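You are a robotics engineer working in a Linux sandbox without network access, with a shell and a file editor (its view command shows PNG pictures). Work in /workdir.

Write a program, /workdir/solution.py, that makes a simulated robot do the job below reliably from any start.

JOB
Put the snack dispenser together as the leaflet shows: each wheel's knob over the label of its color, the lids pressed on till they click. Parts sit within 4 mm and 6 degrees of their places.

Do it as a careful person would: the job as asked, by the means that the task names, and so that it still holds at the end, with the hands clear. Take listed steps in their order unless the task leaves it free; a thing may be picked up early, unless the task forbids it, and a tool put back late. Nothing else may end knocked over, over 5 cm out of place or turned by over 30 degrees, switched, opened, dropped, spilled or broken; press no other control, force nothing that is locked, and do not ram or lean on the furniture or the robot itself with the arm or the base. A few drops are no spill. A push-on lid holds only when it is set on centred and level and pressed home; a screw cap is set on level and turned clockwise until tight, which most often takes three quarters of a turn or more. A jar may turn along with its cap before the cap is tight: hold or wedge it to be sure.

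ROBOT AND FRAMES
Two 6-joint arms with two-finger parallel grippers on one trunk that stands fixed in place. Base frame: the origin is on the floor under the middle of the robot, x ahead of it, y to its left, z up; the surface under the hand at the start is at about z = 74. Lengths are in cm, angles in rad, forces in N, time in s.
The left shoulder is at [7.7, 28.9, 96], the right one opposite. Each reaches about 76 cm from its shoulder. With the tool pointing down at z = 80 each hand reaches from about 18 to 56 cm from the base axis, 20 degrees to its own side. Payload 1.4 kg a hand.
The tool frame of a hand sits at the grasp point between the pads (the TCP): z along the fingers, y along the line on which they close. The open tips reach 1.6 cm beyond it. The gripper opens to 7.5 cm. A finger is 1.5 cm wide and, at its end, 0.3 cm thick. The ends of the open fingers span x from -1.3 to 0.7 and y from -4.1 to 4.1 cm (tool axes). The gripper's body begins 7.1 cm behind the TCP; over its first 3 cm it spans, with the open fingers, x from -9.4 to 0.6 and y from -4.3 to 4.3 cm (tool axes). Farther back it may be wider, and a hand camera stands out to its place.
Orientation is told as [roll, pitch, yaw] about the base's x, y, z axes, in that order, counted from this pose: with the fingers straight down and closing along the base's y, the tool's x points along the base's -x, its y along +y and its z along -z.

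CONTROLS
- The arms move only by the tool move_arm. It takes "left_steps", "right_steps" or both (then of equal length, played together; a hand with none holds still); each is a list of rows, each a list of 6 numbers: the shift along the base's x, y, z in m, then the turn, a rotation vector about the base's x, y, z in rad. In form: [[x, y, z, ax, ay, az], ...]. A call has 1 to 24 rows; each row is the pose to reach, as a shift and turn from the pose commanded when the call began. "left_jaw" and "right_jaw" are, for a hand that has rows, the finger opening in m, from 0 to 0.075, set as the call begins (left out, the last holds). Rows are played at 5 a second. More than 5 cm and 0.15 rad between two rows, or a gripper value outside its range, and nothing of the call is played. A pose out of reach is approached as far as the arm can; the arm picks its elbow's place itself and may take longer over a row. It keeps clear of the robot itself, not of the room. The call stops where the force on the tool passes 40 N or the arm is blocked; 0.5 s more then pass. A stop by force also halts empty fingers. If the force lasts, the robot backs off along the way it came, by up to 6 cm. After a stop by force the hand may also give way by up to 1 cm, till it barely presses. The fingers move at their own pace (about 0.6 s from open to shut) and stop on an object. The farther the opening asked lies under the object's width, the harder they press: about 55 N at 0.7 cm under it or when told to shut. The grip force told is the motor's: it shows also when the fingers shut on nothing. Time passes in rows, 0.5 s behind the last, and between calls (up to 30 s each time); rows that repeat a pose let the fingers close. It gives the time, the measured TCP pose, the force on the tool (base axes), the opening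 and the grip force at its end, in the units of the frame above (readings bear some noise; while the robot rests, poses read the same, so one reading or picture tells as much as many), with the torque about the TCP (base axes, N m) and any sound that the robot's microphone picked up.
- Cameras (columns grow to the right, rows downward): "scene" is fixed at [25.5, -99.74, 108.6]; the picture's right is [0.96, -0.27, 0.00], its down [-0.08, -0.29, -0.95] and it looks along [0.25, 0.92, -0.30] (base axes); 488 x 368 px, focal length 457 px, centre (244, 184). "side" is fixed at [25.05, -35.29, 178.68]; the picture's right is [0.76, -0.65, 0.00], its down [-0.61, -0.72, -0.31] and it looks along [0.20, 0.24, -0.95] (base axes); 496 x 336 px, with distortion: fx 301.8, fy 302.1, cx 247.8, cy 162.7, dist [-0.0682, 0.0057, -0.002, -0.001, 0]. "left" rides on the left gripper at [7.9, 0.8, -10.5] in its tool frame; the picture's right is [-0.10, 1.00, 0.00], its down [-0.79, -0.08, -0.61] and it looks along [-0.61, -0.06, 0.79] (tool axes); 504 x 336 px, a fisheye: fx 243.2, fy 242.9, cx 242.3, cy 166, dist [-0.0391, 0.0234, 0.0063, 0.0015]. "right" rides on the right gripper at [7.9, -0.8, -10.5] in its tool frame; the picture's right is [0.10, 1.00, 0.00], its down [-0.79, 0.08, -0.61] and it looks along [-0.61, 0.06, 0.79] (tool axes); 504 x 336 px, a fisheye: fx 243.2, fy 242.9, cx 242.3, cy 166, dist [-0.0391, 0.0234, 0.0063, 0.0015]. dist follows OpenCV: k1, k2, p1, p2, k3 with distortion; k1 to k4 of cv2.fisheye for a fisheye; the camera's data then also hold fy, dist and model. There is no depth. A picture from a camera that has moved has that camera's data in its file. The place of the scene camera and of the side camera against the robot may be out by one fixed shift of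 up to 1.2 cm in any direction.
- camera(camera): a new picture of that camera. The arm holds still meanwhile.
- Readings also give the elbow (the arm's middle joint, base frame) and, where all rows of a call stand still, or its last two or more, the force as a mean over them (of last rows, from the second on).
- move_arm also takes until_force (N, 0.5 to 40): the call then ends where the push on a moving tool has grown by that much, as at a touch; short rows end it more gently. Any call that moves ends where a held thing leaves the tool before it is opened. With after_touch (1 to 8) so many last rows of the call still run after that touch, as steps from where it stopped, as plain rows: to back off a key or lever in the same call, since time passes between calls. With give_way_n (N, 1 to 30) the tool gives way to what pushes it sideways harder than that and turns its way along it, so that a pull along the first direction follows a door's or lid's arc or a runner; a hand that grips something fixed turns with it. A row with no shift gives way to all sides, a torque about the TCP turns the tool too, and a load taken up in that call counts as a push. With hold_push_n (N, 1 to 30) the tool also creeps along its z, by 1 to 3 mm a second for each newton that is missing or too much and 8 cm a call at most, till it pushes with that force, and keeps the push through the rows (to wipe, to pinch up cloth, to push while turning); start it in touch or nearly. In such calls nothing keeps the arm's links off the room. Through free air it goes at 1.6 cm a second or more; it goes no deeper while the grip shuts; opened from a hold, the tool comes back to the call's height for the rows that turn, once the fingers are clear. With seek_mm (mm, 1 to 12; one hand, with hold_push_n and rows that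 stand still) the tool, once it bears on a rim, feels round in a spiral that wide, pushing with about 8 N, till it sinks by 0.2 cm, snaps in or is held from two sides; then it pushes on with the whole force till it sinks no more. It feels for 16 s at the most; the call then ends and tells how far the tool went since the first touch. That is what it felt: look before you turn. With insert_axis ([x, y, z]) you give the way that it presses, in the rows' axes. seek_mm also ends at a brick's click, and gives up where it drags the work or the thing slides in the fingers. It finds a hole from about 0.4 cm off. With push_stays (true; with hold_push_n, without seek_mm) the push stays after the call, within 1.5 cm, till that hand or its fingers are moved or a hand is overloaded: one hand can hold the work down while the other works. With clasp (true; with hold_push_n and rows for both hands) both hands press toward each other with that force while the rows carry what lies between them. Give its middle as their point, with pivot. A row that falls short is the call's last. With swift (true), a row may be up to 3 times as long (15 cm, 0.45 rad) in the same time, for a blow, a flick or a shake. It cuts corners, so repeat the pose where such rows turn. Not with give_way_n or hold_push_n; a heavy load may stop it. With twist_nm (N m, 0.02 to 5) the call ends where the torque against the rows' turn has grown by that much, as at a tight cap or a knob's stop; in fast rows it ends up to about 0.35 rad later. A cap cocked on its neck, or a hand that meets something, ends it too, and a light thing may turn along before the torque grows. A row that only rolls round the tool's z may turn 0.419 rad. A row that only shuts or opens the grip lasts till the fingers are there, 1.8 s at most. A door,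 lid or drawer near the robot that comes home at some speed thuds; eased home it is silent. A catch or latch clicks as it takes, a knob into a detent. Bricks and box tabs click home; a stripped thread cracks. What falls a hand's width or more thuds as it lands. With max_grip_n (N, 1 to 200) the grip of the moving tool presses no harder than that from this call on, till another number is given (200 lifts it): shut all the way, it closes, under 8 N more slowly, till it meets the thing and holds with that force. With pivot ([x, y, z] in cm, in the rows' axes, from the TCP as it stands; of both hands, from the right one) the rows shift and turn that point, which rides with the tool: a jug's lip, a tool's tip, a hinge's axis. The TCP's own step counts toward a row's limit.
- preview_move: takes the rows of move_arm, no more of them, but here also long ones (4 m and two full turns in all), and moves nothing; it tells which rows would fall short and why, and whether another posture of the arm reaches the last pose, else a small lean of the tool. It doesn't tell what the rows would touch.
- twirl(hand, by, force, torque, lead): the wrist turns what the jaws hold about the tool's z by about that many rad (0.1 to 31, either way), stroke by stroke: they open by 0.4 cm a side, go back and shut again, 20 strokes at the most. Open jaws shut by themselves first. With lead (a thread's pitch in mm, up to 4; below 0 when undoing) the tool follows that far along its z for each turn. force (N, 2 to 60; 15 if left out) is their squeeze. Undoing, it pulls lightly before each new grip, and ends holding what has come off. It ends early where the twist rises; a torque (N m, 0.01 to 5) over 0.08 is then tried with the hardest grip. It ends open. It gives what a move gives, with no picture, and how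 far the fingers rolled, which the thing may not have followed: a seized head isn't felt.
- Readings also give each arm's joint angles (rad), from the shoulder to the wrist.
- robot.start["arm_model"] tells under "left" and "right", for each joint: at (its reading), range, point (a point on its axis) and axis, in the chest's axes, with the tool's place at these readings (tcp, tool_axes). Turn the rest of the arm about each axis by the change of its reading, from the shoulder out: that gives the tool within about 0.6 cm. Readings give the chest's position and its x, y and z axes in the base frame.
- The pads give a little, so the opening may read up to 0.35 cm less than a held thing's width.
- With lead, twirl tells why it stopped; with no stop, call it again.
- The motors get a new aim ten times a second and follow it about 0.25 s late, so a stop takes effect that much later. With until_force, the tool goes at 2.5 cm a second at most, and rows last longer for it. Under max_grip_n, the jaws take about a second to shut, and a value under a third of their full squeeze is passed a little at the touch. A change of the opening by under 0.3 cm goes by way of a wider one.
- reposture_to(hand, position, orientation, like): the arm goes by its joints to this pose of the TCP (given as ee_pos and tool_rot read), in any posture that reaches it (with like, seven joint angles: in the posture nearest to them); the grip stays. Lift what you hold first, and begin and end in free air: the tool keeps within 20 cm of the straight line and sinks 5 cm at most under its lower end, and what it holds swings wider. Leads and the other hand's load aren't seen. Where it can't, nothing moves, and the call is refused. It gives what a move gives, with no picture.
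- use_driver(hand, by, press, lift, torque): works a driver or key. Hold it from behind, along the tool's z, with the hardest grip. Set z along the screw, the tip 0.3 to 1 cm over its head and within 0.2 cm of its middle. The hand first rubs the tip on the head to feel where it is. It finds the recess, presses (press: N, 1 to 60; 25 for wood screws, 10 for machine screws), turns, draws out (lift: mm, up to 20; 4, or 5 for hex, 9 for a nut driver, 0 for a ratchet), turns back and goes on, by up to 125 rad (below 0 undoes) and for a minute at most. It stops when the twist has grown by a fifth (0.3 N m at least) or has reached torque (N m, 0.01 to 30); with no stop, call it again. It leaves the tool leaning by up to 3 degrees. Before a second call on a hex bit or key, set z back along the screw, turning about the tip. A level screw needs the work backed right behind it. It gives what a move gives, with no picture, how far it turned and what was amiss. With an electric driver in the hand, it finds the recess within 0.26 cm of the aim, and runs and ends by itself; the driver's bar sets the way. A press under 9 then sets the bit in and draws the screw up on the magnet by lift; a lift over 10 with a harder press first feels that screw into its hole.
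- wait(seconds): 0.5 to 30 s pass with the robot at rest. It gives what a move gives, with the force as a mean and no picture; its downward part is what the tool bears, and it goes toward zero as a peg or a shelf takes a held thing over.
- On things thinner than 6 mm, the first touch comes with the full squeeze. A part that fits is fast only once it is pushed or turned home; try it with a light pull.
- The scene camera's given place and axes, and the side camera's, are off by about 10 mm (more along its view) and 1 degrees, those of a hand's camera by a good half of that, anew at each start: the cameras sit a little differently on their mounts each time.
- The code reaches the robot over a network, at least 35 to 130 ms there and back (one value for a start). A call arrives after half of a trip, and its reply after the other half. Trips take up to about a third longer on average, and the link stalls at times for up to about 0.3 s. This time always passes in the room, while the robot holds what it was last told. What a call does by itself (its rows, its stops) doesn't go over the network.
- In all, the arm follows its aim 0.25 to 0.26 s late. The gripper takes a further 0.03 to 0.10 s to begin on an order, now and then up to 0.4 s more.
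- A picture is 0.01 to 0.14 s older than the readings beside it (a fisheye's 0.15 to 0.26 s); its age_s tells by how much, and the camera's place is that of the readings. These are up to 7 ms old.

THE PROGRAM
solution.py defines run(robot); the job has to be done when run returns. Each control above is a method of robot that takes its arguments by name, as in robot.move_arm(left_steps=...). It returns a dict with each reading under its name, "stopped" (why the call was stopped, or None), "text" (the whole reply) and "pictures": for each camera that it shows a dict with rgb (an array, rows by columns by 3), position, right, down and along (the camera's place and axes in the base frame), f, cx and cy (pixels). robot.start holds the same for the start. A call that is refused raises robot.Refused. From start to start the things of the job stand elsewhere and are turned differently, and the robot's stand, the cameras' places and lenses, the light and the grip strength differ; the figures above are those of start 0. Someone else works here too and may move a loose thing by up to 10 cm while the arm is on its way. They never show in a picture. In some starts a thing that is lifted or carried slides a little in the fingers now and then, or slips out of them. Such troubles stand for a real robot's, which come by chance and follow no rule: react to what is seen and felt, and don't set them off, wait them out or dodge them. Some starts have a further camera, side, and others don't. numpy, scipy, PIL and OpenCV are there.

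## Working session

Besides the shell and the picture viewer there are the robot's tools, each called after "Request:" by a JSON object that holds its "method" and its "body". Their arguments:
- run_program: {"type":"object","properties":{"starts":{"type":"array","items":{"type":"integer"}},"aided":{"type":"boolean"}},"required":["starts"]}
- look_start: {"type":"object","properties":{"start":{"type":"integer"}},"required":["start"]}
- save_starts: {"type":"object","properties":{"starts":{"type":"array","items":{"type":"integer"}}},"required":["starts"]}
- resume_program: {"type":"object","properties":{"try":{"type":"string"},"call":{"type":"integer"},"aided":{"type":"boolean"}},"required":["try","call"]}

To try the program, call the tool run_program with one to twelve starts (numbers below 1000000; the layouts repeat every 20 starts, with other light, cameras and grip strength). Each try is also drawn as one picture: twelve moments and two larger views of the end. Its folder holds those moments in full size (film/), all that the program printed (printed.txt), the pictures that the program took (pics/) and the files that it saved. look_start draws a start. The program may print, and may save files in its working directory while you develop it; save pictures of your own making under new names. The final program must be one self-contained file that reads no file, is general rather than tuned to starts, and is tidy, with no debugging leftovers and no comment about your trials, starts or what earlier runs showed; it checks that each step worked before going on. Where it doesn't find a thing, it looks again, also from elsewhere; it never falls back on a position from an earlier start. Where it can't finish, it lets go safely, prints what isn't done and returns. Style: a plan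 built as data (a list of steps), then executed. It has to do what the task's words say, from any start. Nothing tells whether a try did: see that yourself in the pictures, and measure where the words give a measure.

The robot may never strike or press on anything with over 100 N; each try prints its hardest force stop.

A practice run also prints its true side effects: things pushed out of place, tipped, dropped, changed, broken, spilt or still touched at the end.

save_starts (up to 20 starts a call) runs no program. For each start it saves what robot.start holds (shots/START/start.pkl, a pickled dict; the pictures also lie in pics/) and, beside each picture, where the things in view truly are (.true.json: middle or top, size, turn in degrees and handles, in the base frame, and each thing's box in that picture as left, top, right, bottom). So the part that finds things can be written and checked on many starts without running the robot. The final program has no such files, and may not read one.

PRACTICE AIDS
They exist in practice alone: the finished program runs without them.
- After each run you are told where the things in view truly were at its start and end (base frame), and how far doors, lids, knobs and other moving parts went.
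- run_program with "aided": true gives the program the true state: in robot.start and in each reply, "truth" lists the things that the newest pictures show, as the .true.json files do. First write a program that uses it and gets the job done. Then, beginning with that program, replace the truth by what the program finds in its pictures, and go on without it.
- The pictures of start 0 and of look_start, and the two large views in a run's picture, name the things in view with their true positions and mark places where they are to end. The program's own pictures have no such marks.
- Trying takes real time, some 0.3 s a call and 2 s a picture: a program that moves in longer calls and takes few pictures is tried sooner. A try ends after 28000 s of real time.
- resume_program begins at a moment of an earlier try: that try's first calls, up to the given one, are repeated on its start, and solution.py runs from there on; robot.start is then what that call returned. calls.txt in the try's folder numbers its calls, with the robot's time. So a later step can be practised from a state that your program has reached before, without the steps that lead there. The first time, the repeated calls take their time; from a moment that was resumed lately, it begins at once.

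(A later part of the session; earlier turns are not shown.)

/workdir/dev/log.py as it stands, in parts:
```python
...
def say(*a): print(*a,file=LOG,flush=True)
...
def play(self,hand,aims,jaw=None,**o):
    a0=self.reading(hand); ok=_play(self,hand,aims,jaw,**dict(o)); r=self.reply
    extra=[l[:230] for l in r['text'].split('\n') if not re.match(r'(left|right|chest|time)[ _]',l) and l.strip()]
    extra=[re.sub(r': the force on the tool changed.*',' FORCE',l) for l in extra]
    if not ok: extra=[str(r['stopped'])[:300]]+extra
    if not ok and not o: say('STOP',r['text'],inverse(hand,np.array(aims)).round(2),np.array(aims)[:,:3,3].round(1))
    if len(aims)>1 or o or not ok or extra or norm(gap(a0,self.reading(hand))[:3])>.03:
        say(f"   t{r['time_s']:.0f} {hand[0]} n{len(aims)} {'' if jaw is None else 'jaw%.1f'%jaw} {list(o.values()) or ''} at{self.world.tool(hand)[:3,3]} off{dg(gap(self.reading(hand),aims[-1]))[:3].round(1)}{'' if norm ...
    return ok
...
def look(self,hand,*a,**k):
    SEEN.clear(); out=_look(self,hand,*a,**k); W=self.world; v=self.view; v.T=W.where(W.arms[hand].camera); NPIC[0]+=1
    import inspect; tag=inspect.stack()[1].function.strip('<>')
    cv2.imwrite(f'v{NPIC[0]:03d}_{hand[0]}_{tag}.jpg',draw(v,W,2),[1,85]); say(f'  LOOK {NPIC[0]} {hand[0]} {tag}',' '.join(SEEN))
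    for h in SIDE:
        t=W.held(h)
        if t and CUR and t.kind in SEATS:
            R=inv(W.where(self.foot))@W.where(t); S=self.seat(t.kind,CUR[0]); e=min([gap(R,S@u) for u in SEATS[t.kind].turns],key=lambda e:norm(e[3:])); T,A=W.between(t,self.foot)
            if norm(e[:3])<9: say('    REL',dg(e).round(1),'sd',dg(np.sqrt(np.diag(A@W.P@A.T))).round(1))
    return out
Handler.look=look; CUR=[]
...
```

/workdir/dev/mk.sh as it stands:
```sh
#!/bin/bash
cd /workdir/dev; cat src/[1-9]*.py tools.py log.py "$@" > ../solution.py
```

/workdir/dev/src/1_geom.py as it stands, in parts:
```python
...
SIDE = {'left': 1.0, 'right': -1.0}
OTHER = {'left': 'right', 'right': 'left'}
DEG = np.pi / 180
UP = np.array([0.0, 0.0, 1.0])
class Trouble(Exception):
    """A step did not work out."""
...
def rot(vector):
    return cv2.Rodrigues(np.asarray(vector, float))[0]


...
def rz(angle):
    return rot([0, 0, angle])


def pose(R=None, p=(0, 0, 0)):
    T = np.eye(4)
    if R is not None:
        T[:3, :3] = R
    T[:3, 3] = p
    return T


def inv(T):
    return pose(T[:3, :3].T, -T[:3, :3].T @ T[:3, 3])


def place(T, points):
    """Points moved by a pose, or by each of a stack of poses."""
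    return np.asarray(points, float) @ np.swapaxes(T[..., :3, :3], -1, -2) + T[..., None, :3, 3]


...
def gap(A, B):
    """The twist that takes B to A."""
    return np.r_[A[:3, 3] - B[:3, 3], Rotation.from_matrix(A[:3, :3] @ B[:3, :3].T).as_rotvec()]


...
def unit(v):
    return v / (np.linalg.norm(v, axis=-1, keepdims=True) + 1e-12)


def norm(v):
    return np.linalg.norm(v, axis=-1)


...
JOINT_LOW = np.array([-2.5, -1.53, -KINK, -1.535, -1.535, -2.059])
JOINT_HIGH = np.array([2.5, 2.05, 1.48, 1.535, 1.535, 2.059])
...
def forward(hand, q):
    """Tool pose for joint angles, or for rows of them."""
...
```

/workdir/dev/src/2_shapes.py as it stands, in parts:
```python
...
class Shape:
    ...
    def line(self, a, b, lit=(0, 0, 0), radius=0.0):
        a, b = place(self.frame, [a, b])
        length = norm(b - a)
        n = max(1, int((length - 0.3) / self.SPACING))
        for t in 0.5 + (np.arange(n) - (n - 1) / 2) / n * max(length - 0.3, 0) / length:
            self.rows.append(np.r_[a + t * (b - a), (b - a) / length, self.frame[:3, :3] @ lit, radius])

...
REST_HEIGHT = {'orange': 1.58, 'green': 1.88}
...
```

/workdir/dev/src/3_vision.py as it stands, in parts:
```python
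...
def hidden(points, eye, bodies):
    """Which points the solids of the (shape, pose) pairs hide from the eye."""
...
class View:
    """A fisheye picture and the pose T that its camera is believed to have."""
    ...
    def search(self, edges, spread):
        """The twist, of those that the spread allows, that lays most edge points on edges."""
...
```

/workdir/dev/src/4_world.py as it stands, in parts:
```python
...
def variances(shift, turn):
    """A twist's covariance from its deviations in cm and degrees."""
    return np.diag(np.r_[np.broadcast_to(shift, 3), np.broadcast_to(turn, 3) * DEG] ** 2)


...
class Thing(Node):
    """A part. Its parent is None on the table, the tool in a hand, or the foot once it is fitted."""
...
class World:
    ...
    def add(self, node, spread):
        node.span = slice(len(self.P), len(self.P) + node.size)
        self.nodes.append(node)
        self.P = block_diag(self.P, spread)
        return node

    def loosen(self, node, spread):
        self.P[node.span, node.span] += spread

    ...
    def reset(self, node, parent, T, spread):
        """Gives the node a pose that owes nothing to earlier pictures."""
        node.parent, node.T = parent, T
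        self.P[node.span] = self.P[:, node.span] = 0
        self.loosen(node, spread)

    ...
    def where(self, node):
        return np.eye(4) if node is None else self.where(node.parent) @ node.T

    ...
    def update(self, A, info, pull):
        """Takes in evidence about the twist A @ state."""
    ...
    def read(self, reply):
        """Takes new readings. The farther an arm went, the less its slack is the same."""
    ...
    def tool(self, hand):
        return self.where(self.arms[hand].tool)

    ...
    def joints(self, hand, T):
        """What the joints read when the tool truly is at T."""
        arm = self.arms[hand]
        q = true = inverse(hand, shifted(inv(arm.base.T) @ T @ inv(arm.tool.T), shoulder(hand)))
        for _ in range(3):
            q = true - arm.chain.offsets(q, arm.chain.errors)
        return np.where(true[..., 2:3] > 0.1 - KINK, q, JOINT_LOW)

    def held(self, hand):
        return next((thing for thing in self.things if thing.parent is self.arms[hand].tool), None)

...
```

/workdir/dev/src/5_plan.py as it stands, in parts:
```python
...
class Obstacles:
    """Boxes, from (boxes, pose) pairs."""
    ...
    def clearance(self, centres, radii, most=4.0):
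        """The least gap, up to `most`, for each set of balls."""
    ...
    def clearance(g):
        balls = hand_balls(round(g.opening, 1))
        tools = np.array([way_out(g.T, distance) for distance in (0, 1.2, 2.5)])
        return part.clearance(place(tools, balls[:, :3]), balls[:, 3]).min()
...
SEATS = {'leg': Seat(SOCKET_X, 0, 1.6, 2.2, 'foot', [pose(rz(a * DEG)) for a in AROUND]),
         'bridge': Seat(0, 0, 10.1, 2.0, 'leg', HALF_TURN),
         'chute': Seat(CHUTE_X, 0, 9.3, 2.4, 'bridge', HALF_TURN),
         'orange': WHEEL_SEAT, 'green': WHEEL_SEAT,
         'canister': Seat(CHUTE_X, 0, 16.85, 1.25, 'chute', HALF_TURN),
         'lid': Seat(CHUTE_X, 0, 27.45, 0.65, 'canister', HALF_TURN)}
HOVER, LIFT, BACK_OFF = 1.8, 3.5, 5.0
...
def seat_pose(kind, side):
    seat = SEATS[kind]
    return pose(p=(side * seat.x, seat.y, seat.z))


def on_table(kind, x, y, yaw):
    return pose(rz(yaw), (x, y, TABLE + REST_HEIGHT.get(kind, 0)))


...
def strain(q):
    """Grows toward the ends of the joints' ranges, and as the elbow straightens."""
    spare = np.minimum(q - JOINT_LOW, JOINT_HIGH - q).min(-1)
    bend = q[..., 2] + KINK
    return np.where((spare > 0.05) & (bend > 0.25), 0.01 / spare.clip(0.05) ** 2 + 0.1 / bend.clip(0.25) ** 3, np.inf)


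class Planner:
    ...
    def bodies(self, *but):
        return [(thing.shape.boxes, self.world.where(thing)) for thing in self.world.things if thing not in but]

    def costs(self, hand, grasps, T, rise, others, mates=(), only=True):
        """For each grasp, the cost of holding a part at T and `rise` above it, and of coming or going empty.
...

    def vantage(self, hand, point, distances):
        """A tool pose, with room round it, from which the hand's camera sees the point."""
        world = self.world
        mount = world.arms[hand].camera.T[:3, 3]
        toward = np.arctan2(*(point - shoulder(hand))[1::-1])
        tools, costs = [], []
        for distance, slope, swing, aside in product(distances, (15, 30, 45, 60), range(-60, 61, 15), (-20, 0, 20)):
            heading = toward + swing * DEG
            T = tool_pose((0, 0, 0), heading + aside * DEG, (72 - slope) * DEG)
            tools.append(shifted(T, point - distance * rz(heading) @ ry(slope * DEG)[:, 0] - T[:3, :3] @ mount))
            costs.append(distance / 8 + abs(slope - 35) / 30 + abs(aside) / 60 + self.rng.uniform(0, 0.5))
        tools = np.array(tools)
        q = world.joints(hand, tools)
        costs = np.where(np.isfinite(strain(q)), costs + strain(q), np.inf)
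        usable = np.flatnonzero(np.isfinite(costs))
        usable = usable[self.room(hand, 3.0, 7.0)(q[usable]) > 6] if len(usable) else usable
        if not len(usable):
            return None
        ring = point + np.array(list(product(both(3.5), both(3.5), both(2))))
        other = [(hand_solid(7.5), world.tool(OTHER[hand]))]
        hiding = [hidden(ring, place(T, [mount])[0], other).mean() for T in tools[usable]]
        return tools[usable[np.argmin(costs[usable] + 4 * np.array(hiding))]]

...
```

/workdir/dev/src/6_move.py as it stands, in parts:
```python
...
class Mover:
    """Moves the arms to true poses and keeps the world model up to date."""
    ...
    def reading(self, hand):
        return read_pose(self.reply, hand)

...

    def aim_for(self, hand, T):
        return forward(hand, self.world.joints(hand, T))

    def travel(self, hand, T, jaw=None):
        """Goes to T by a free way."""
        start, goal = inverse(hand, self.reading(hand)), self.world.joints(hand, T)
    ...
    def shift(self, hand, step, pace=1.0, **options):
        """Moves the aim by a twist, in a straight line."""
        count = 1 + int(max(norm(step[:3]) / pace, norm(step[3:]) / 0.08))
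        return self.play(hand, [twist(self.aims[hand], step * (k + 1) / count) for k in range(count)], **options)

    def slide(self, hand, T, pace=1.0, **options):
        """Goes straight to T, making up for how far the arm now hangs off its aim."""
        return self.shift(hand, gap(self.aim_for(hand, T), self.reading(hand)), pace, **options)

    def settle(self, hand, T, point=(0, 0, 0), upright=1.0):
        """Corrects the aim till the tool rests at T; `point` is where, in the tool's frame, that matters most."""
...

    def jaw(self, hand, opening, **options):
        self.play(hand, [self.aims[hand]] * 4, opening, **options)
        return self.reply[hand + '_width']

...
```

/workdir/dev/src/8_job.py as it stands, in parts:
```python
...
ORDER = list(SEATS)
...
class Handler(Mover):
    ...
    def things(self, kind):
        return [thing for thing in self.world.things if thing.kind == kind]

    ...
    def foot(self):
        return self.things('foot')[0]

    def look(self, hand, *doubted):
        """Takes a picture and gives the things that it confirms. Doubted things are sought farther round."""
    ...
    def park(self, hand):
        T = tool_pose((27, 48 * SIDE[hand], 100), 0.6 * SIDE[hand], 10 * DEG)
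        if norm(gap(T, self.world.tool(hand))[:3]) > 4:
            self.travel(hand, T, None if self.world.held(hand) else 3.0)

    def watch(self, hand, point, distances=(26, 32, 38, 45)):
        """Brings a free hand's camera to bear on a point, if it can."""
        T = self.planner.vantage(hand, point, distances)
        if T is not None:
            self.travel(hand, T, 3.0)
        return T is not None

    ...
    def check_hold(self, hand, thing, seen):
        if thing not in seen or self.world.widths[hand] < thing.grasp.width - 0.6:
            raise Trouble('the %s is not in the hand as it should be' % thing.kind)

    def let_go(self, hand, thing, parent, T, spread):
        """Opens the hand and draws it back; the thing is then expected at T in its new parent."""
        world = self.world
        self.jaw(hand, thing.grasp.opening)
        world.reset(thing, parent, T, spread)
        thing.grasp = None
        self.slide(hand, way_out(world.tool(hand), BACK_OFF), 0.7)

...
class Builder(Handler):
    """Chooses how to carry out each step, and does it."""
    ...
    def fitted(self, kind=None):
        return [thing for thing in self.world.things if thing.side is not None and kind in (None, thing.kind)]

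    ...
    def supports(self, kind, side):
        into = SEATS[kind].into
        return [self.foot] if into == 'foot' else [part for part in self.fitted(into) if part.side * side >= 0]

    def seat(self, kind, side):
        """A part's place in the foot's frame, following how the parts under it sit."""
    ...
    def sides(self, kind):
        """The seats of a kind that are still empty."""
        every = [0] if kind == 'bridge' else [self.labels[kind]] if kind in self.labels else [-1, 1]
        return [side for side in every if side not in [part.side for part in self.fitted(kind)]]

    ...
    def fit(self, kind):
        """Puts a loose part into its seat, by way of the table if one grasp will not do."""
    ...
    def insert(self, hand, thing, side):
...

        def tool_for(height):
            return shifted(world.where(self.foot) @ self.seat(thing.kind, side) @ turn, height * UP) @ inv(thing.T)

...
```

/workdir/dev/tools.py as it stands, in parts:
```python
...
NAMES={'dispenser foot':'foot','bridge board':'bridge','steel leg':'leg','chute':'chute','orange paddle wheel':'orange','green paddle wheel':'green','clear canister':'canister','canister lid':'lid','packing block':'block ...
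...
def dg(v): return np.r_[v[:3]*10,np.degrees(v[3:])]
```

View /workdir/v/a.png

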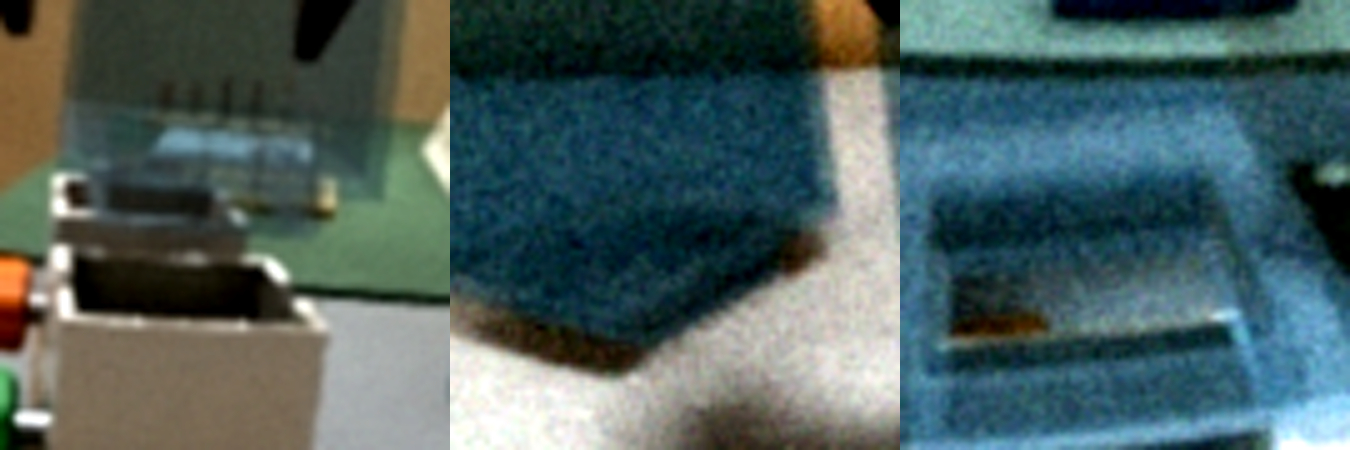

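```bash
cd /workdir; python3 - <<'E'
s=open('dev/src/8_job.py').read()
a=s.index("        def tool_for(height):")
s=s[:a]+'''        def tool_for(stage):
            return world.where(self.foot) @ self.seat(thing.kind, side) @ stage @ turn @ inv(thing.T)

        def height():
            return (inv(world.where(self.foot)) @ world.where(thing))[2, 3] - seat.z

        self.travel(hand, tool_for(pose(p=(seat.depth + HOVER) * UP)))
        mouth = place(world.where(self.foot) @ seat_pose(thing.kind, side), [seat.depth * UP])[0]
        eyes = [hand] + [OTHER[hand]] * self.watch(OTHER[hand], mouth)

        def observe():
            seen = sum([self.look(eye, self.foot) for eye in eyes], [])
            self.check_hold(hand, thing, seen)
            if not any(part in seen for part in [self.foot] + self.fitted()):
                self.foot.misses += 2
                raise Trouble('the foot is not where it was')

        observe()
        for attempt in range(4):
            ways = sorted([way_in(thing.kind, side, front) for front in (-1, 1)],
                          key=lambda way: strain(world.joints(hand, tool_for(way[0]))))
            way = ways[attempt % 2]
            self.slide(hand, tool_for(way[0]), 0.5)
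            observe()
            self.settle(hand, tool_for(way[0]), thing.T[:3, 3], 0.3)
            self.creep(hand, [tool_for(stage) for stage in way])
            world.loosen(self.foot, 0.2 * world.NUDGED)
            world.loosen(thing, 0.3 * world.IN_HAND)
            observe()
            if height() < 0.45:
                break
        else:
            raise Trouble('the %s does not go in' % thing.kind)
        if thing.kind == 'lid':
            self.press(hand, thing)
        thing.side, thing.home = side, seat_pose(thing.kind, side) @ turn
        self.let_go(hand, thing, self.foot, self.seat(thing.kind, side) @ turn, world.SEATED)
        for eye in eyes:
            self.look(eye, thing)

    def press(self, hand, thing):
        for _ in range(8):
            self.shift(hand, np.array([0, 0, -0.5, 0, 0, 0]), 0.25, until_force=30)
            if 'click' in self.reply['text']:
                break
        self.look(OTHER[hand])
'''
open('dev/src/8_job.py','w').write(s)
s=open('dev/src/5_plan.py').read()
s=s.replace('''def on_table(kind''','''def way_in(kind, side, front):
    """Poses in the seat's frame that lead a part home.

    The canister's spout fits closely: one corner dips in, feels for the chute's corner, and the rest follows.
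    """
    depth = SEATS[kind].depth
    if kind != 'canister':
        heights = np.r_[depth + np.array([0.8, 0.5, 0.2]), np.linspace(depth - 0.35, 0.2, 1 + int(depth + 0.4)), -0.4]
        return [pose(p=height * UP) for height in heights]
    toward = np.array([side, front, 0])
    corner = toward * [2.45, 2.23, 0]
    return [pose(rot(np.cross(UP, toward) * lean * DEG), corner + ahead * toward + (depth + up) * UP) @ pose(p=-corner)
            for ahead, up, lean in ((-0.3, 0.5, 7), (-0.3, 0.1, 7), (-0.3, -0.3, 7), (0.2, -0.33, 7), (0.2, -0.5, 3.5),
                                    (0.2, -0.6, 0), (0.05, -1, 0), (0, -1.6, 0))]


def on_table(kind''')
s=s.replace('''        hiding = [hidden(ring, place(T, [mount])[0], other).mean() for T in tools[usable]]
        return tools[usable[np.argmin(costs[usable] + 4 * np.array(hiding))]]''','''        eyes = place(tools[usable], [mount])
        hiding = np.array([hidden(ring, eye[0], other).mean() for eye in eyes])
        sights = point + unit(eyes - point) * np.arange(6, 20, 1.5)[:, None]
        hiding += 1 - Obstacles(self.bodies()).clearance(sights, 0, 3).clip(0) / 3
        return tools[usable[np.argmin(costs[usable] + 4 * hiding)]]''')
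open('dev/src/5_plan.py','w').write(s)
s=open('dev/src/6_move.py').read()
s=s.replace('''    def jaw(self''','''    def creep(self, hand, poses):
        """Goes down through near poses, making up part of the lag at each, till the tool is held up."""
        for before, T in zip(poses, poses[1:]):
            last = self.aim_for(hand, before)
            self.shift(hand, gap(self.aim_for(hand, T), last) + 0.6 * gap(last, self.reading(hand)), 0.3)
            if self.world.tool(hand)[2, 3] > T[2, 3] + 0.6:
                return

    def jaw(self''')
open('dev/src/6_move.py','w').write(s)
s=open('dev/log.py').read()
s=s.replace("""    if len(aims)>1 or o or not ok or extra or norm(gap(a0,self.reading(hand))[:3])>.03:
        say(f"   t""","""    rel=''; t=self.world.held(hand)
    if t and CUR and t.kind in SEATS:
        R=inv(self.world.where(self.foot))@self.world.where(t); S=self.seat(t.kind,CUR[0]); e=min([gap(R,S@u) for u in SEATS[t.kind].turns],key=lambda e:norm(e[3:]))
        if norm(e[:3])<9: rel=f' rel{dg(e).round(1)}'
    if len(aims)>1 or o or not ok or extra or norm(gap(a0,self.reading(hand))[:3])>.03:
        say(f"   t""").replace("""w{r[hand+'_width']}", extra""","""w{r[hand+'_width']}"+rel, extra""")
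open('dev/log.py','w').write(s)
E
cat > dev/res.py <<'E'
def resumed(robot):
    st=dict(robot.start); st['pictures']={}; tr={}
    for c in ('scene','side','left','right'):
        try: r=robot.camera(camera=c)
        except robot.Refused: continue
        st['pictures'].update(r['pictures'])
        for t in r['truth']: tr[t['name'],tuple(np.round(t['centre']))]=t
    robot.start=st; s=Builder(robot); W=s.world
    H={'foot':1.9,'bridge':.8,'leg':5.25,'chute':4.4,'canister':5.6,'lid':1.35,'block':1.3}
    tr=[t for t in tr.values() if t['name'] in NAMES]; tr.sort(key=lambda t:t['name']!='dispenser foot')
    for t in tr:
        n=NAMES[t['name']]; z=t['centre'][2]-H.get(n,0); T=pose(rz(t['yaw']*DEG),t['centre'][:2]+[z])
        th=W.add(Thing(n,T),variances((.1,.1,.01),(.1,.1,.7))); W.things.append(th)
        if n in SEATS and z>74+REST_HEIGHT.get(n,0)+1:
            R=inv(s.foot.T)@T; th.side=0 if n=='bridge' else int(np.sign(R[0,3])); S=seat_pose(n,th.side)
            th.home=min([S@u for u in SEATS[n].turns],key=lambda U:norm(gap(U,R)[3:])); W.reset(th,s.foot,th.home.copy(),W.SEATED)
    for h in SIDE: s.look(h)
    for h in SIDE:
        s.park(h); s.look(h)
    for h in SIDE:
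        if s.watch(h,s.foot.T[:3,3]+[0,0,10]): s.look(h)
        s.park(h); s.look(h)
    return s
E
cat > dev/x4.py <<'E'
def run(robot):
    s=resumed(robot)
    try: [s.fit(k) for k in ORDER for _ in range(len(s.sides(k)))]
    except Trouble as e: say('TROUBLE',e); print(e)
    for h in SIDE: s.park(h)
E
dev/mk.sh res.py x4.py; grep -n -B4 "^GRIP canister" runs/014_start3/log.txt | head -5 | cut -c1-100; grep -E " 47[0-9]\.[0-9] s" runs/014_start3/calls.txt | tr '\n' ';'
```

```text
331-   t468 l n4 jaw3.7  at[40.01 -4.18 89.24] off[-0.7 -1.   1.3] F[-1.  2.  1.] w3.65 
332-   t471 l n8   at[37.81 -4.45 93.25] off[ 0.3 -0.9 -2.8] F[-1.  2. -2.] w3.65 
333-  LOOK 111 l insert foo73/172 bri75/167 blo81/82 can56/114 can39/121! chu71/85 chu74/121 gre62/4
334-  LOOK 112 r insert foo73/17 bri69/30 can52/101 can53/98 chu68/101 chu66/62 gre73/23 ora70/16
335:GRIP canister left at[51.05 26.39] z[ 0.77  0.   -0.64] p[0. 0. 9.] w5.86 [401s]
386 470.6 s move_arm;387 471.4 s move_arm;388 471.6 s camera;389 472.5 s move_arm;390 472.6 s camera;391 476.7 s move_arm;
```

Request:
{"method": "resume_program", "body": {"try": "014_start3", "call": 390, "aided": true}}

```text
start 3: the program crashed; ended at 586 s after 78 calls; force stops 0; side effects: sd can0 is still touched; picture: runs/015_start3/film.png
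truly, at the start (base frame, cm): dispenser foot middle [53.8, 3.4, 75.9], turned -98.0 degrees; bridge board middle [28.4, -9.5, 74.8], turned -110.0 degrees; steel leg middle [47.9, -19.1, 79.6], turned -62.0 degrees; chute middle [43.1, 36.6, 78.4], turned 174.0 degrees; orange paddle wheel middle [39.5, 45.2, 75.6], turned 132.0 degrees; clear canister middle [51.0, 26.4, 79.6], turned 1.0 degrees; steel leg middle [51.2, -25.3, 79.6], turned -62.0 degrees; chute middle [23.7, 33.5, 78.4], turned 22.0 degrees; green paddle wheel middle [35.2, 19.0, 75.9], turned 176.0 degrees; clear canister middle [61.8, 39.5, 79.6], turned -18.0 degrees; canister lid middle [37.8, -40.8, 75.3], turned 74.0 degrees; canister lid middle [31.8, -29.0, 75.3], turned 176.0 degrees; packing block middle [49.5, -22.2, 75.3], turned -62.0 degrees; leaflet middle [75.9, -4.9, 87.3], turned -86.0 degrees
truly, at the end (base frame, cm): dispenser foot middle [43.5, 1.5, 75.9], turned -78.0 degrees; bridge board middle [43.4, 1.5, 84.9], turned -78.0 degrees; steel leg middle [41.2, 12.1, 80.8], turned -18.0 degrees; chute middle [44.4, -3.2, 87.7], turned 102.0 degrees; orange paddle wheel middle [41.4, 5.8, 88.5], turned -78.0 degrees; clear canister middle [36.5, 75.4, 89.5], turned -42.0 degrees; steel leg middle [45.7, -9.1, 80.8], turned -45.0 degrees; chute middle [42.4, 6.0, 87.7], turned 102.0 degrees; green paddle wheel middle [43.5, -3.4, 88.5], turned -78.0 degrees; clear canister middle [61.8, 39.5, 79.6], turned -18.0 degrees; canister lid middle [37.8, -40.8, 75.3], turned 74.0 degrees; canister lid middle [31.8, -29.0, 75.3], turned 176.0 degrees; packing block middle [49.4, -22.2, 75.3], turned -62.0 degrees; candy chimney middle [27.5, 91.5, 76.0], turned -90.0 degrees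; peppermint stick middle [43.0, 97.5, 77.6], turned -90.0 degrees; pointed tree cookie middle [49.0, 98.5, 79.0], turned -90.0 degrees
the canister is not in the hand as it should be
Traceback (most recent call last):
  File "solution.py", line 1654, in run
    for h in SIDE: s.park(h)
                   ~~~~~~^^^
  File "solution.py", line 1198, in park
    self.travel(hand, T, None if self.world.held(hand) else 3.0)
    ~~~~~~~~~~~^^^^^^^^^^^^^^^^^^^^^^^^^^^^^^^^^^^^^^^^^^^^^^^^^
  File "solution.py", line 1121, in travel
    if not self.play(hand, forward(hand, self.planner.route(hand, start, goal, opening)), jaw):
           ~~~~~~~~~^^^^^^^^^^^^^^^^^^^^^^^^^^^^^^^^^^^^^^^^^^^^^^^^^^^^^^^^^^^^^^^^^^^^^^^^^^
  File "solution.py", line 1586, in play
    a0=self.reading(hand); ok=_play(self,hand,aims,jaw,**dict(o)); r=self.reply
                              ~~~~~^^^^^^^^^^^^^^^^^^^^^^^^^^^^^^
  File "solution.py", line 1103, in play
    self.reply = self.robot.move_arm(**options)
                 ~~~~~~~~~~~~~~~~~~~^^^^^^^^^^^
Refused: row 1 steps farther than a row can; nothing moved
```

```bash
cd /workdir/runs; awk '/^INSERT/{p=1} /^GRIP/{p=0} p' 015_start3/log.txt | grep -v "LOOK" | sed -E 's/ at\[[^]]*\]//; s/ sd \[.*//; s/ +/ /g' | cut -c1-170 | head -110
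```

```text
INSERT canister left 1 [456s]
 t527 l n18 off[-2.3 3.4 1.5] F[-5. 4. -2.] w5.73 rel[-3.8 -1.1 32.7 -0.3 0.2 0.3] 
 t531 r n20 jaw3.0 off[-0.2 0.1 -0.9] F[-4. 1. -1.] w2.98 
 REL [-3.3 0.2 32.4 -0.4 0.2 0.8]
 REL [-6.3 -1.6 32.6 -0.1 0.7 -0.4]
 t535 l n4 off[-2.2 2.1 2.2] F[-3. 2. -2.] w5.73 rel[-0.9 1.9 23.7 6.9 6.6 -0. ] 
 REL [ 0.5 1.8 23.6 6.5 6. -0.1]
 REL [-0.5 1.2 23.7 6.9 6.8 0.7]
 t537 l n1 off[-1.3 1. 2.1] F[-7. 5. -5.] w5.73 rel[-1. 3.4 23.6 7.2 7. 0.4] 
 t538 l n1 off[-0.7 1. 1.6] F[-4. 4. -5.] w5.73 rel[-2.1 3.5 23. 7.1 7.2 0.5] 
 t539 l n1 off[-1.1 1.4 -0.2] F[ 5. -4. 1.] w5.73 rel[-3.4 2.8 21.4 7. 7.5 0.1] 
 t540 l n1 off[-0.3 1.8 0.9] F[ 2. -2. 0.] w5.73 rel[-3.3 3.6 22.6 7. 7.3 -0. ] 
 t540 l n1 off[-1.5 2.4 -1. ] F[ 5. -4. 2.] w5.73 rel[-4.3 2. 20.8 6.9 7.4 0. ] 
 t541 l n1 off[-2.1 3. -1.4] F[ 6. -5. 2.] w5.73 rel[-4.6 1.8 18. 6.8 7.5 -0. ] 
 t542 l n2 off[-1.3 2.9 -1. ] F[-4. 2. -4.] w5.73 rel[-2.8 3.2 15.1 7.1 7. 0. ] 
 t543 l n3 off[-1.5 3. 0.5] F[-6. 5. -5.] w5.73 rel[ 2.6 -2.3 16.3 7. 6.8 -0.2] 
 t544 l n3 off[-1.3 1. 2.2] F[ 5. -3. 5.] w5.73 rel[ 5.1 -2. 12.6 3.8 2.9 0. ] 
 t546 l n4 off[0.8 2.1 5.9] F[ 4. -0. 8.] w5.73 rel[ 3.2 0.9 11.2 0.5 -0.6 0.2] 
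 t547 l n3 off[ 0.7 0.8 11.1] F[-2. 3. 9.] w5.73 rel[ 3.6 0.2 9.6 0.2 -1.1 0.1] 
 REL [ 4.9 -0.9 10.5 -0.1 -2.2 -1.8]
 REL [ 3.3 -1.3 11.4 -0. -1.2 -1.8]
 t584 l n155 off[-0.6 0.4 -1.1] R2 F[-5. -2. -0.] w5.73 
TROUBLE the canister is not in the hand as it should be
```

```bash
cd /workdir; grep -E "^GRIP|LOOK" runs/014_start3/log.txt | grep -A3 "GRIP chute" | cut -c1-40; grep -n "LOOK" runs/015_start3/log.txt | tail -8 | cut -c1-220; python3 - <<'E'
import glob,cv2,numpy as np
def pics(run):
    fs=sorted(glob.glob(run+'/pics/*_left.png')+glob.glob(run+'/pics/*_right.png'),key=lambda f:int(f.split('/')[-1].split('_')[0]))
    return [f for f in fs if not f.split('/')[-1].startswith('000')]
fs=pics('/workdir/runs/014_start3'); gs=pics('/workdir/runs/015_start3')
import re
L=open('/workdir/runs/014_start3/log.txt').read(); k=int(re.search(r'LOOK (\d+)',L[L.rindex('GRIP chute'):]).group(1))
def big(f): return cv2.resize(cv2.imread(f)[::-1,::-1][96:,132:372],None,fx=2.5,fy=2.5,interpolation=cv2.INTER_CUBIC)
ims=[big(fs[k-1]),big(fs[k+1]),big(gs[-5]),big(gs[-3])]
cv2.imwrite('/workdir/v/a.png',np.vstack([np.hstack(ims[:2]),np.hstack(ims[2:])]))
E
```

```text
GRIP chute left at[43.09 36.55] z[-0.   
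  LOOK 59 l grip can64/244 can49/196 chu
  LOOK 60 l grip can63/185 can49/263 chu
  LOOK 61 l grip can57/147 can54/264[ 0.
--
GRIP chute left at[23.69 33.46] z[-0.   
  LOOK 71 l grip foo59/44 can62/152 can5
  LOOK 72 l grip foo50/20! can60/159 can
  LOOK 73 l grip can59/159 can49/42! chu
29:  LOOK 13 l observe blo56/21 lid52/44 lid66/61[-0.3  2.9 -0.  -0.  -0.   0.1] chu40/57! gre49/22! can52/328
31:  LOOK 14 r observe foo76/23 bri68/39 can53/102 chu56/96 chu57/63 gre67/22 ora72/16 can65/163[ 1.2 -0.  -1.   0.3  0.5  0.7]
34:  LOOK 15 l observe blo46/28! lid65/46 lid73/63 chu38/63! gre51/38 can50/333[-1.  -0.4  1.   0.3 -0.5 -0.2]
36:  LOOK 16 r observe foo72/23 bri70/37 can54/102 chu61/113 chu47/62! gre68/22 ora76/16 can60/174[ 0.7 -0.2 -0.7 -0.7  0.8 -0.3]
49:  LOOK 17 l observe blo47/13! lid53/45 lid65/63 chu36/91! gre61/32[-0.1 -0.  -0.1 -0.2  1.3  0.1] can52/318[-0.7 -0.1  0.5  1.  -0.9  0.6]
51:  LOOK 18 r observe foo77/23 bri64/37 can58/102 chu64/107 chu44/63! gre62/19 ora64/14 can64/176[ 0.   0.4 -0.7  0.2  0.9  0.3]
54:  LOOK 19 l observe can30/317!
55:  LOOK 20 r observe foo74/23 bri60/37 can57/102 chu62/101[-0.3 -0.7 -0.1  1.6 -0.2 -0.9] chu59/63 gre63/22 ora38/16! can32/49!
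```

View /workdir/v/a.png

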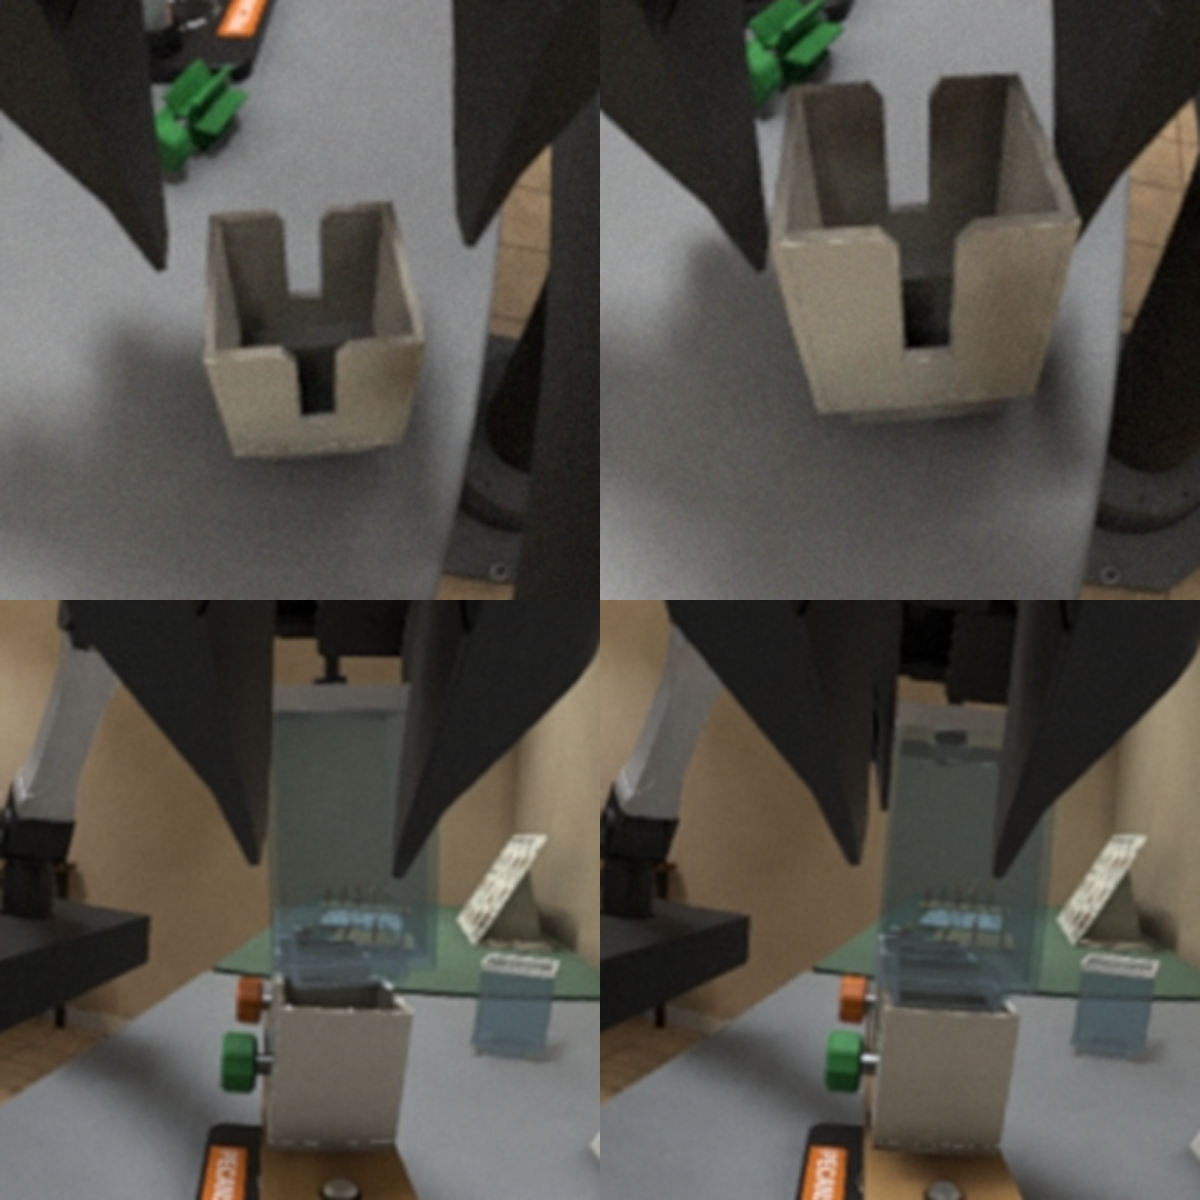

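```bash
cd /workdir; python3 - <<'E'
s=open('dev/src/5_plan.py').read()
s=s.replace('''    def vantage(self, hand, point, distances):
        """A tool pose, with room round it, from which the hand's camera sees the point."""''','''    def vantage(self, hand, point, distances, across):
        """A tool pose, with room round it, from which the hand's camera sees the point, best across a given line."""''')
s=s.replace("range(-60, 61, 15), (-20, 0, 20))","range(-90, 91, 15), (-25, 0, 25))")
s=s.replace("costs.append(distance / 8 + abs(slope - 35) / 30 + abs(aside) / 60 + self.rng.uniform(0, 0.5))",
"costs.append(distance / 8 + abs(slope - 35) / 30 + abs(aside) / 60 + self.rng.uniform(0, 0.5)\n                         + 5 * (rz(heading)[:, 0] @ unit(across * [1, 1, 0])) ** 2)")
open('dev/src/5_plan.py','w').write(s)
s=open('dev/src/6_move.py').read()
s=s.replace('''        return forward(hand, self.world.joints(hand, T))
''','''        return forward(hand, self.joints_for(hand, T))
''')
s=s.replace('''    def aim_for(self''','''    def joints_for(self, hand, T):
        q = self.world.joints(hand, T)
        if (q <= JOINT_LOW).any() or (q >= JOINT_HIGH).any():
            raise Trouble('a place is out of the %s arm\\'s reach' % hand)
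        return q

    def aim_for(self''')
s=s.replace('''self.world.joints(hand, T)
        if (goal <= JOINT_LOW).any() or (goal >= JOINT_HIGH).any():
            raise Trouble('a place is out of the %s arm\\'s reach' % hand)
''','''self.joints_for(hand, T)
''')
open('dev/src/6_move.py','w').write(s)
s=open('dev/src/8_job.py').read()
s=s.replace('''    def watch(self, hand, point, distances=(26, 32, 38, 45)):
        """Brings a free hand's camera to bear on a point, if it can."""
        T = self.planner.vantage(hand, point, distances)''','''    def sight(self, hand, point):
        return point - self.world.where(self.world.arms[hand].camera)[:3, 3]

    def watch(self, hand, point, across=np.zeros(3), distances=(26, 32, 38, 45)):
        """Brings a free hand's camera to bear on a point, if it can."""
        T = self.planner.vantage(hand, point, distances, across)''')
s=s.replace('''        eyes = [hand] + [OTHER[hand]] * self.watch(OTHER[hand], mouth)
''','''        eyes = [hand] + [OTHER[hand]] * self.watch(OTHER[hand], mouth, self.sight(hand, mouth))
''')
s=s.replace('''            way = ways[attempt % 2]
            self.slide(hand, tool_for(way[0]), 0.5)
            observe()
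''','''            way = ways[0]
            self.slide(hand, tool_for(way[0]), 0.5)
            observe()
            if attempt or thing.kind == 'canister':
                self.watch(OTHER[hand], mouth, self.sight(OTHER[hand], mouth))
                observe()
''')
open('dev/src/8_job.py','w').write(s)
s=open('dev/log.py').read()
s=s.replace("""            if norm(e[:3])<9: say('    REL',dg(e).round(1),'sd',dg(np.sqrt(np.diag(A@W.P@A.T))).round(1))
""","""            if norm(e[:3])<9:
                err=''; sup=self.supports(t.kind,CUR[0])[0]; a,b=terr(W,t),terr(W,sup)
                if a is not None and b is not None: err=f'est-true {(W.where(self.foot)[:3,:3].T@(a-b)*10).round(1)}'
                say('    REL',hand[0],f'{np.degrees(np.arctan2(*self.sight(hand,W.where(t)[:3,3])[1::-1])):.0f}',dg(e).round(1),err)
""")
s+='''
MID={'foot':1.9,'bridge':.8,'leg':5.25,'chute':4.4,'canister':5.6,'lid':1.35,'block':1.3}; TRUTH=[]
def terr(W,t):
    c=place(W.where(t),[(0,.065*(t.kind not in MID),MID.get(t.kind,0))])[0]; d=[c-u['centre'] for u in TRUTH if NAMES.get(u['name'])==t.kind]
    d=[e for e in d if norm(e)<3]
    return min(d,key=norm) if d else None
def picture(self,hand):
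    self.play(hand,[self.aims[hand]]); r=self.robot.camera(camera=hand); TRUTH[:]=r.get('truth',[]); return View(r['pictures'][hand])
Mover.picture=picture
'''
open('dev/log.py','w').write(s)
E
sed -i "s/    if kind != 'canister':/    if kind != 'canister' or STRAIGHT:/" dev/src/5_plan.py; echo "STRAIGHT=True" >> dev/x4.py; dev/mk.sh res.py x4.py
cat > dev/lg.sh <<'E'
#!/bin/bash
# lg.sh run from-pattern lines
awk "/$2/{p=1} p" /workdir/runs/$1*/log.txt | awk '/^INSERT/{p=1} /^GRIP/{p=0;print} p' | grep -v "LOOK" | sed -E 's/ at\[[^]]*\]//; s/ +/ /g; s/\[ /[/g' | cut -c1-170 | head -${3:-100}
E
chmod +x dev/lg.sh
```

```text
(no output)
```

Request:
{"method": "resume_program", "body": {"try": "014_start3", "call": 390, "aided": true}}

```text
start 3: the program ran to its end; ended at 608 s after 144 calls; force stops 0; side effects: sd can0 is still touched; picture: runs/016_start3/film.png
truly, at the start (base frame, cm): dispenser foot middle [53.8, 3.4, 75.9], turned -98.0 degrees; bridge board middle [28.4, -9.5, 74.8], turned -110.0 degrees; steel leg middle [47.9, -19.1, 79.6], turned -62.0 degrees; chute middle [43.1, 36.6, 78.4], turned 174.0 degrees; orange paddle wheel middle [39.5, 45.2, 75.6], turned 132.0 degrees; clear canister middle [51.0, 26.4, 79.6], turned 1.0 degrees; steel leg middle [51.2, -25.3, 79.6], turned -62.0 degrees; chute middle [23.7, 33.5, 78.4], turned 22.0 degrees; green paddle wheel middle [35.2, 19.0, 75.9], turned 176.0 degrees; clear canister middle [61.8, 39.5, 79.6], turned -18.0 degrees; canister lid middle [37.8, -40.8, 75.3], turned 74.0 degrees; canister lid middle [31.8, -29.0, 75.3], turned 176.0 degrees; packing block middle [49.5, -22.2, 75.3], turned -62.0 degrees; leaflet middle [75.9, -4.9, 87.3], turned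 -86.0 degrees
truly, at the end (base frame, cm): dispenser foot middle [43.5, 1.5, 75.9], turned -78.0 degrees; bridge board middle [43.5, 1.4, 84.9], turned -78.0 degrees; steel leg middle [41.3, 12.0, 80.8], turned -18.0 degrees; chute middle [44.5, -3.2, 87.7], turned 103.0 degrees; orange paddle wheel middle [41.7, 5.9, 88.5], turned -78.0 degrees; clear canister middle [25.5, 46.6, 96.2], turned 34.0 degrees; steel leg middle [45.7, -9.1, 80.8], turned -48.0 degrees; chute middle [42.5, 6.0, 87.7], turned 102.0 degrees; green paddle wheel middle [43.5, -3.4, 88.5], turned -77.0 degrees; clear canister middle [61.8, 39.5, 79.6], turned -18.0 degrees; canister lid middle [37.8, -40.8, 75.3], turned 74.0 degrees; canister lid middle [31.8, -29.0, 75.3], turned 176.0 degrees; packing block middle [49.4, -22.2, 75.3], turned -62.0 degrees; blue tub middle [46.5, -79.0, 76.5], turned -90.0 degrees
the canister does not go in
```

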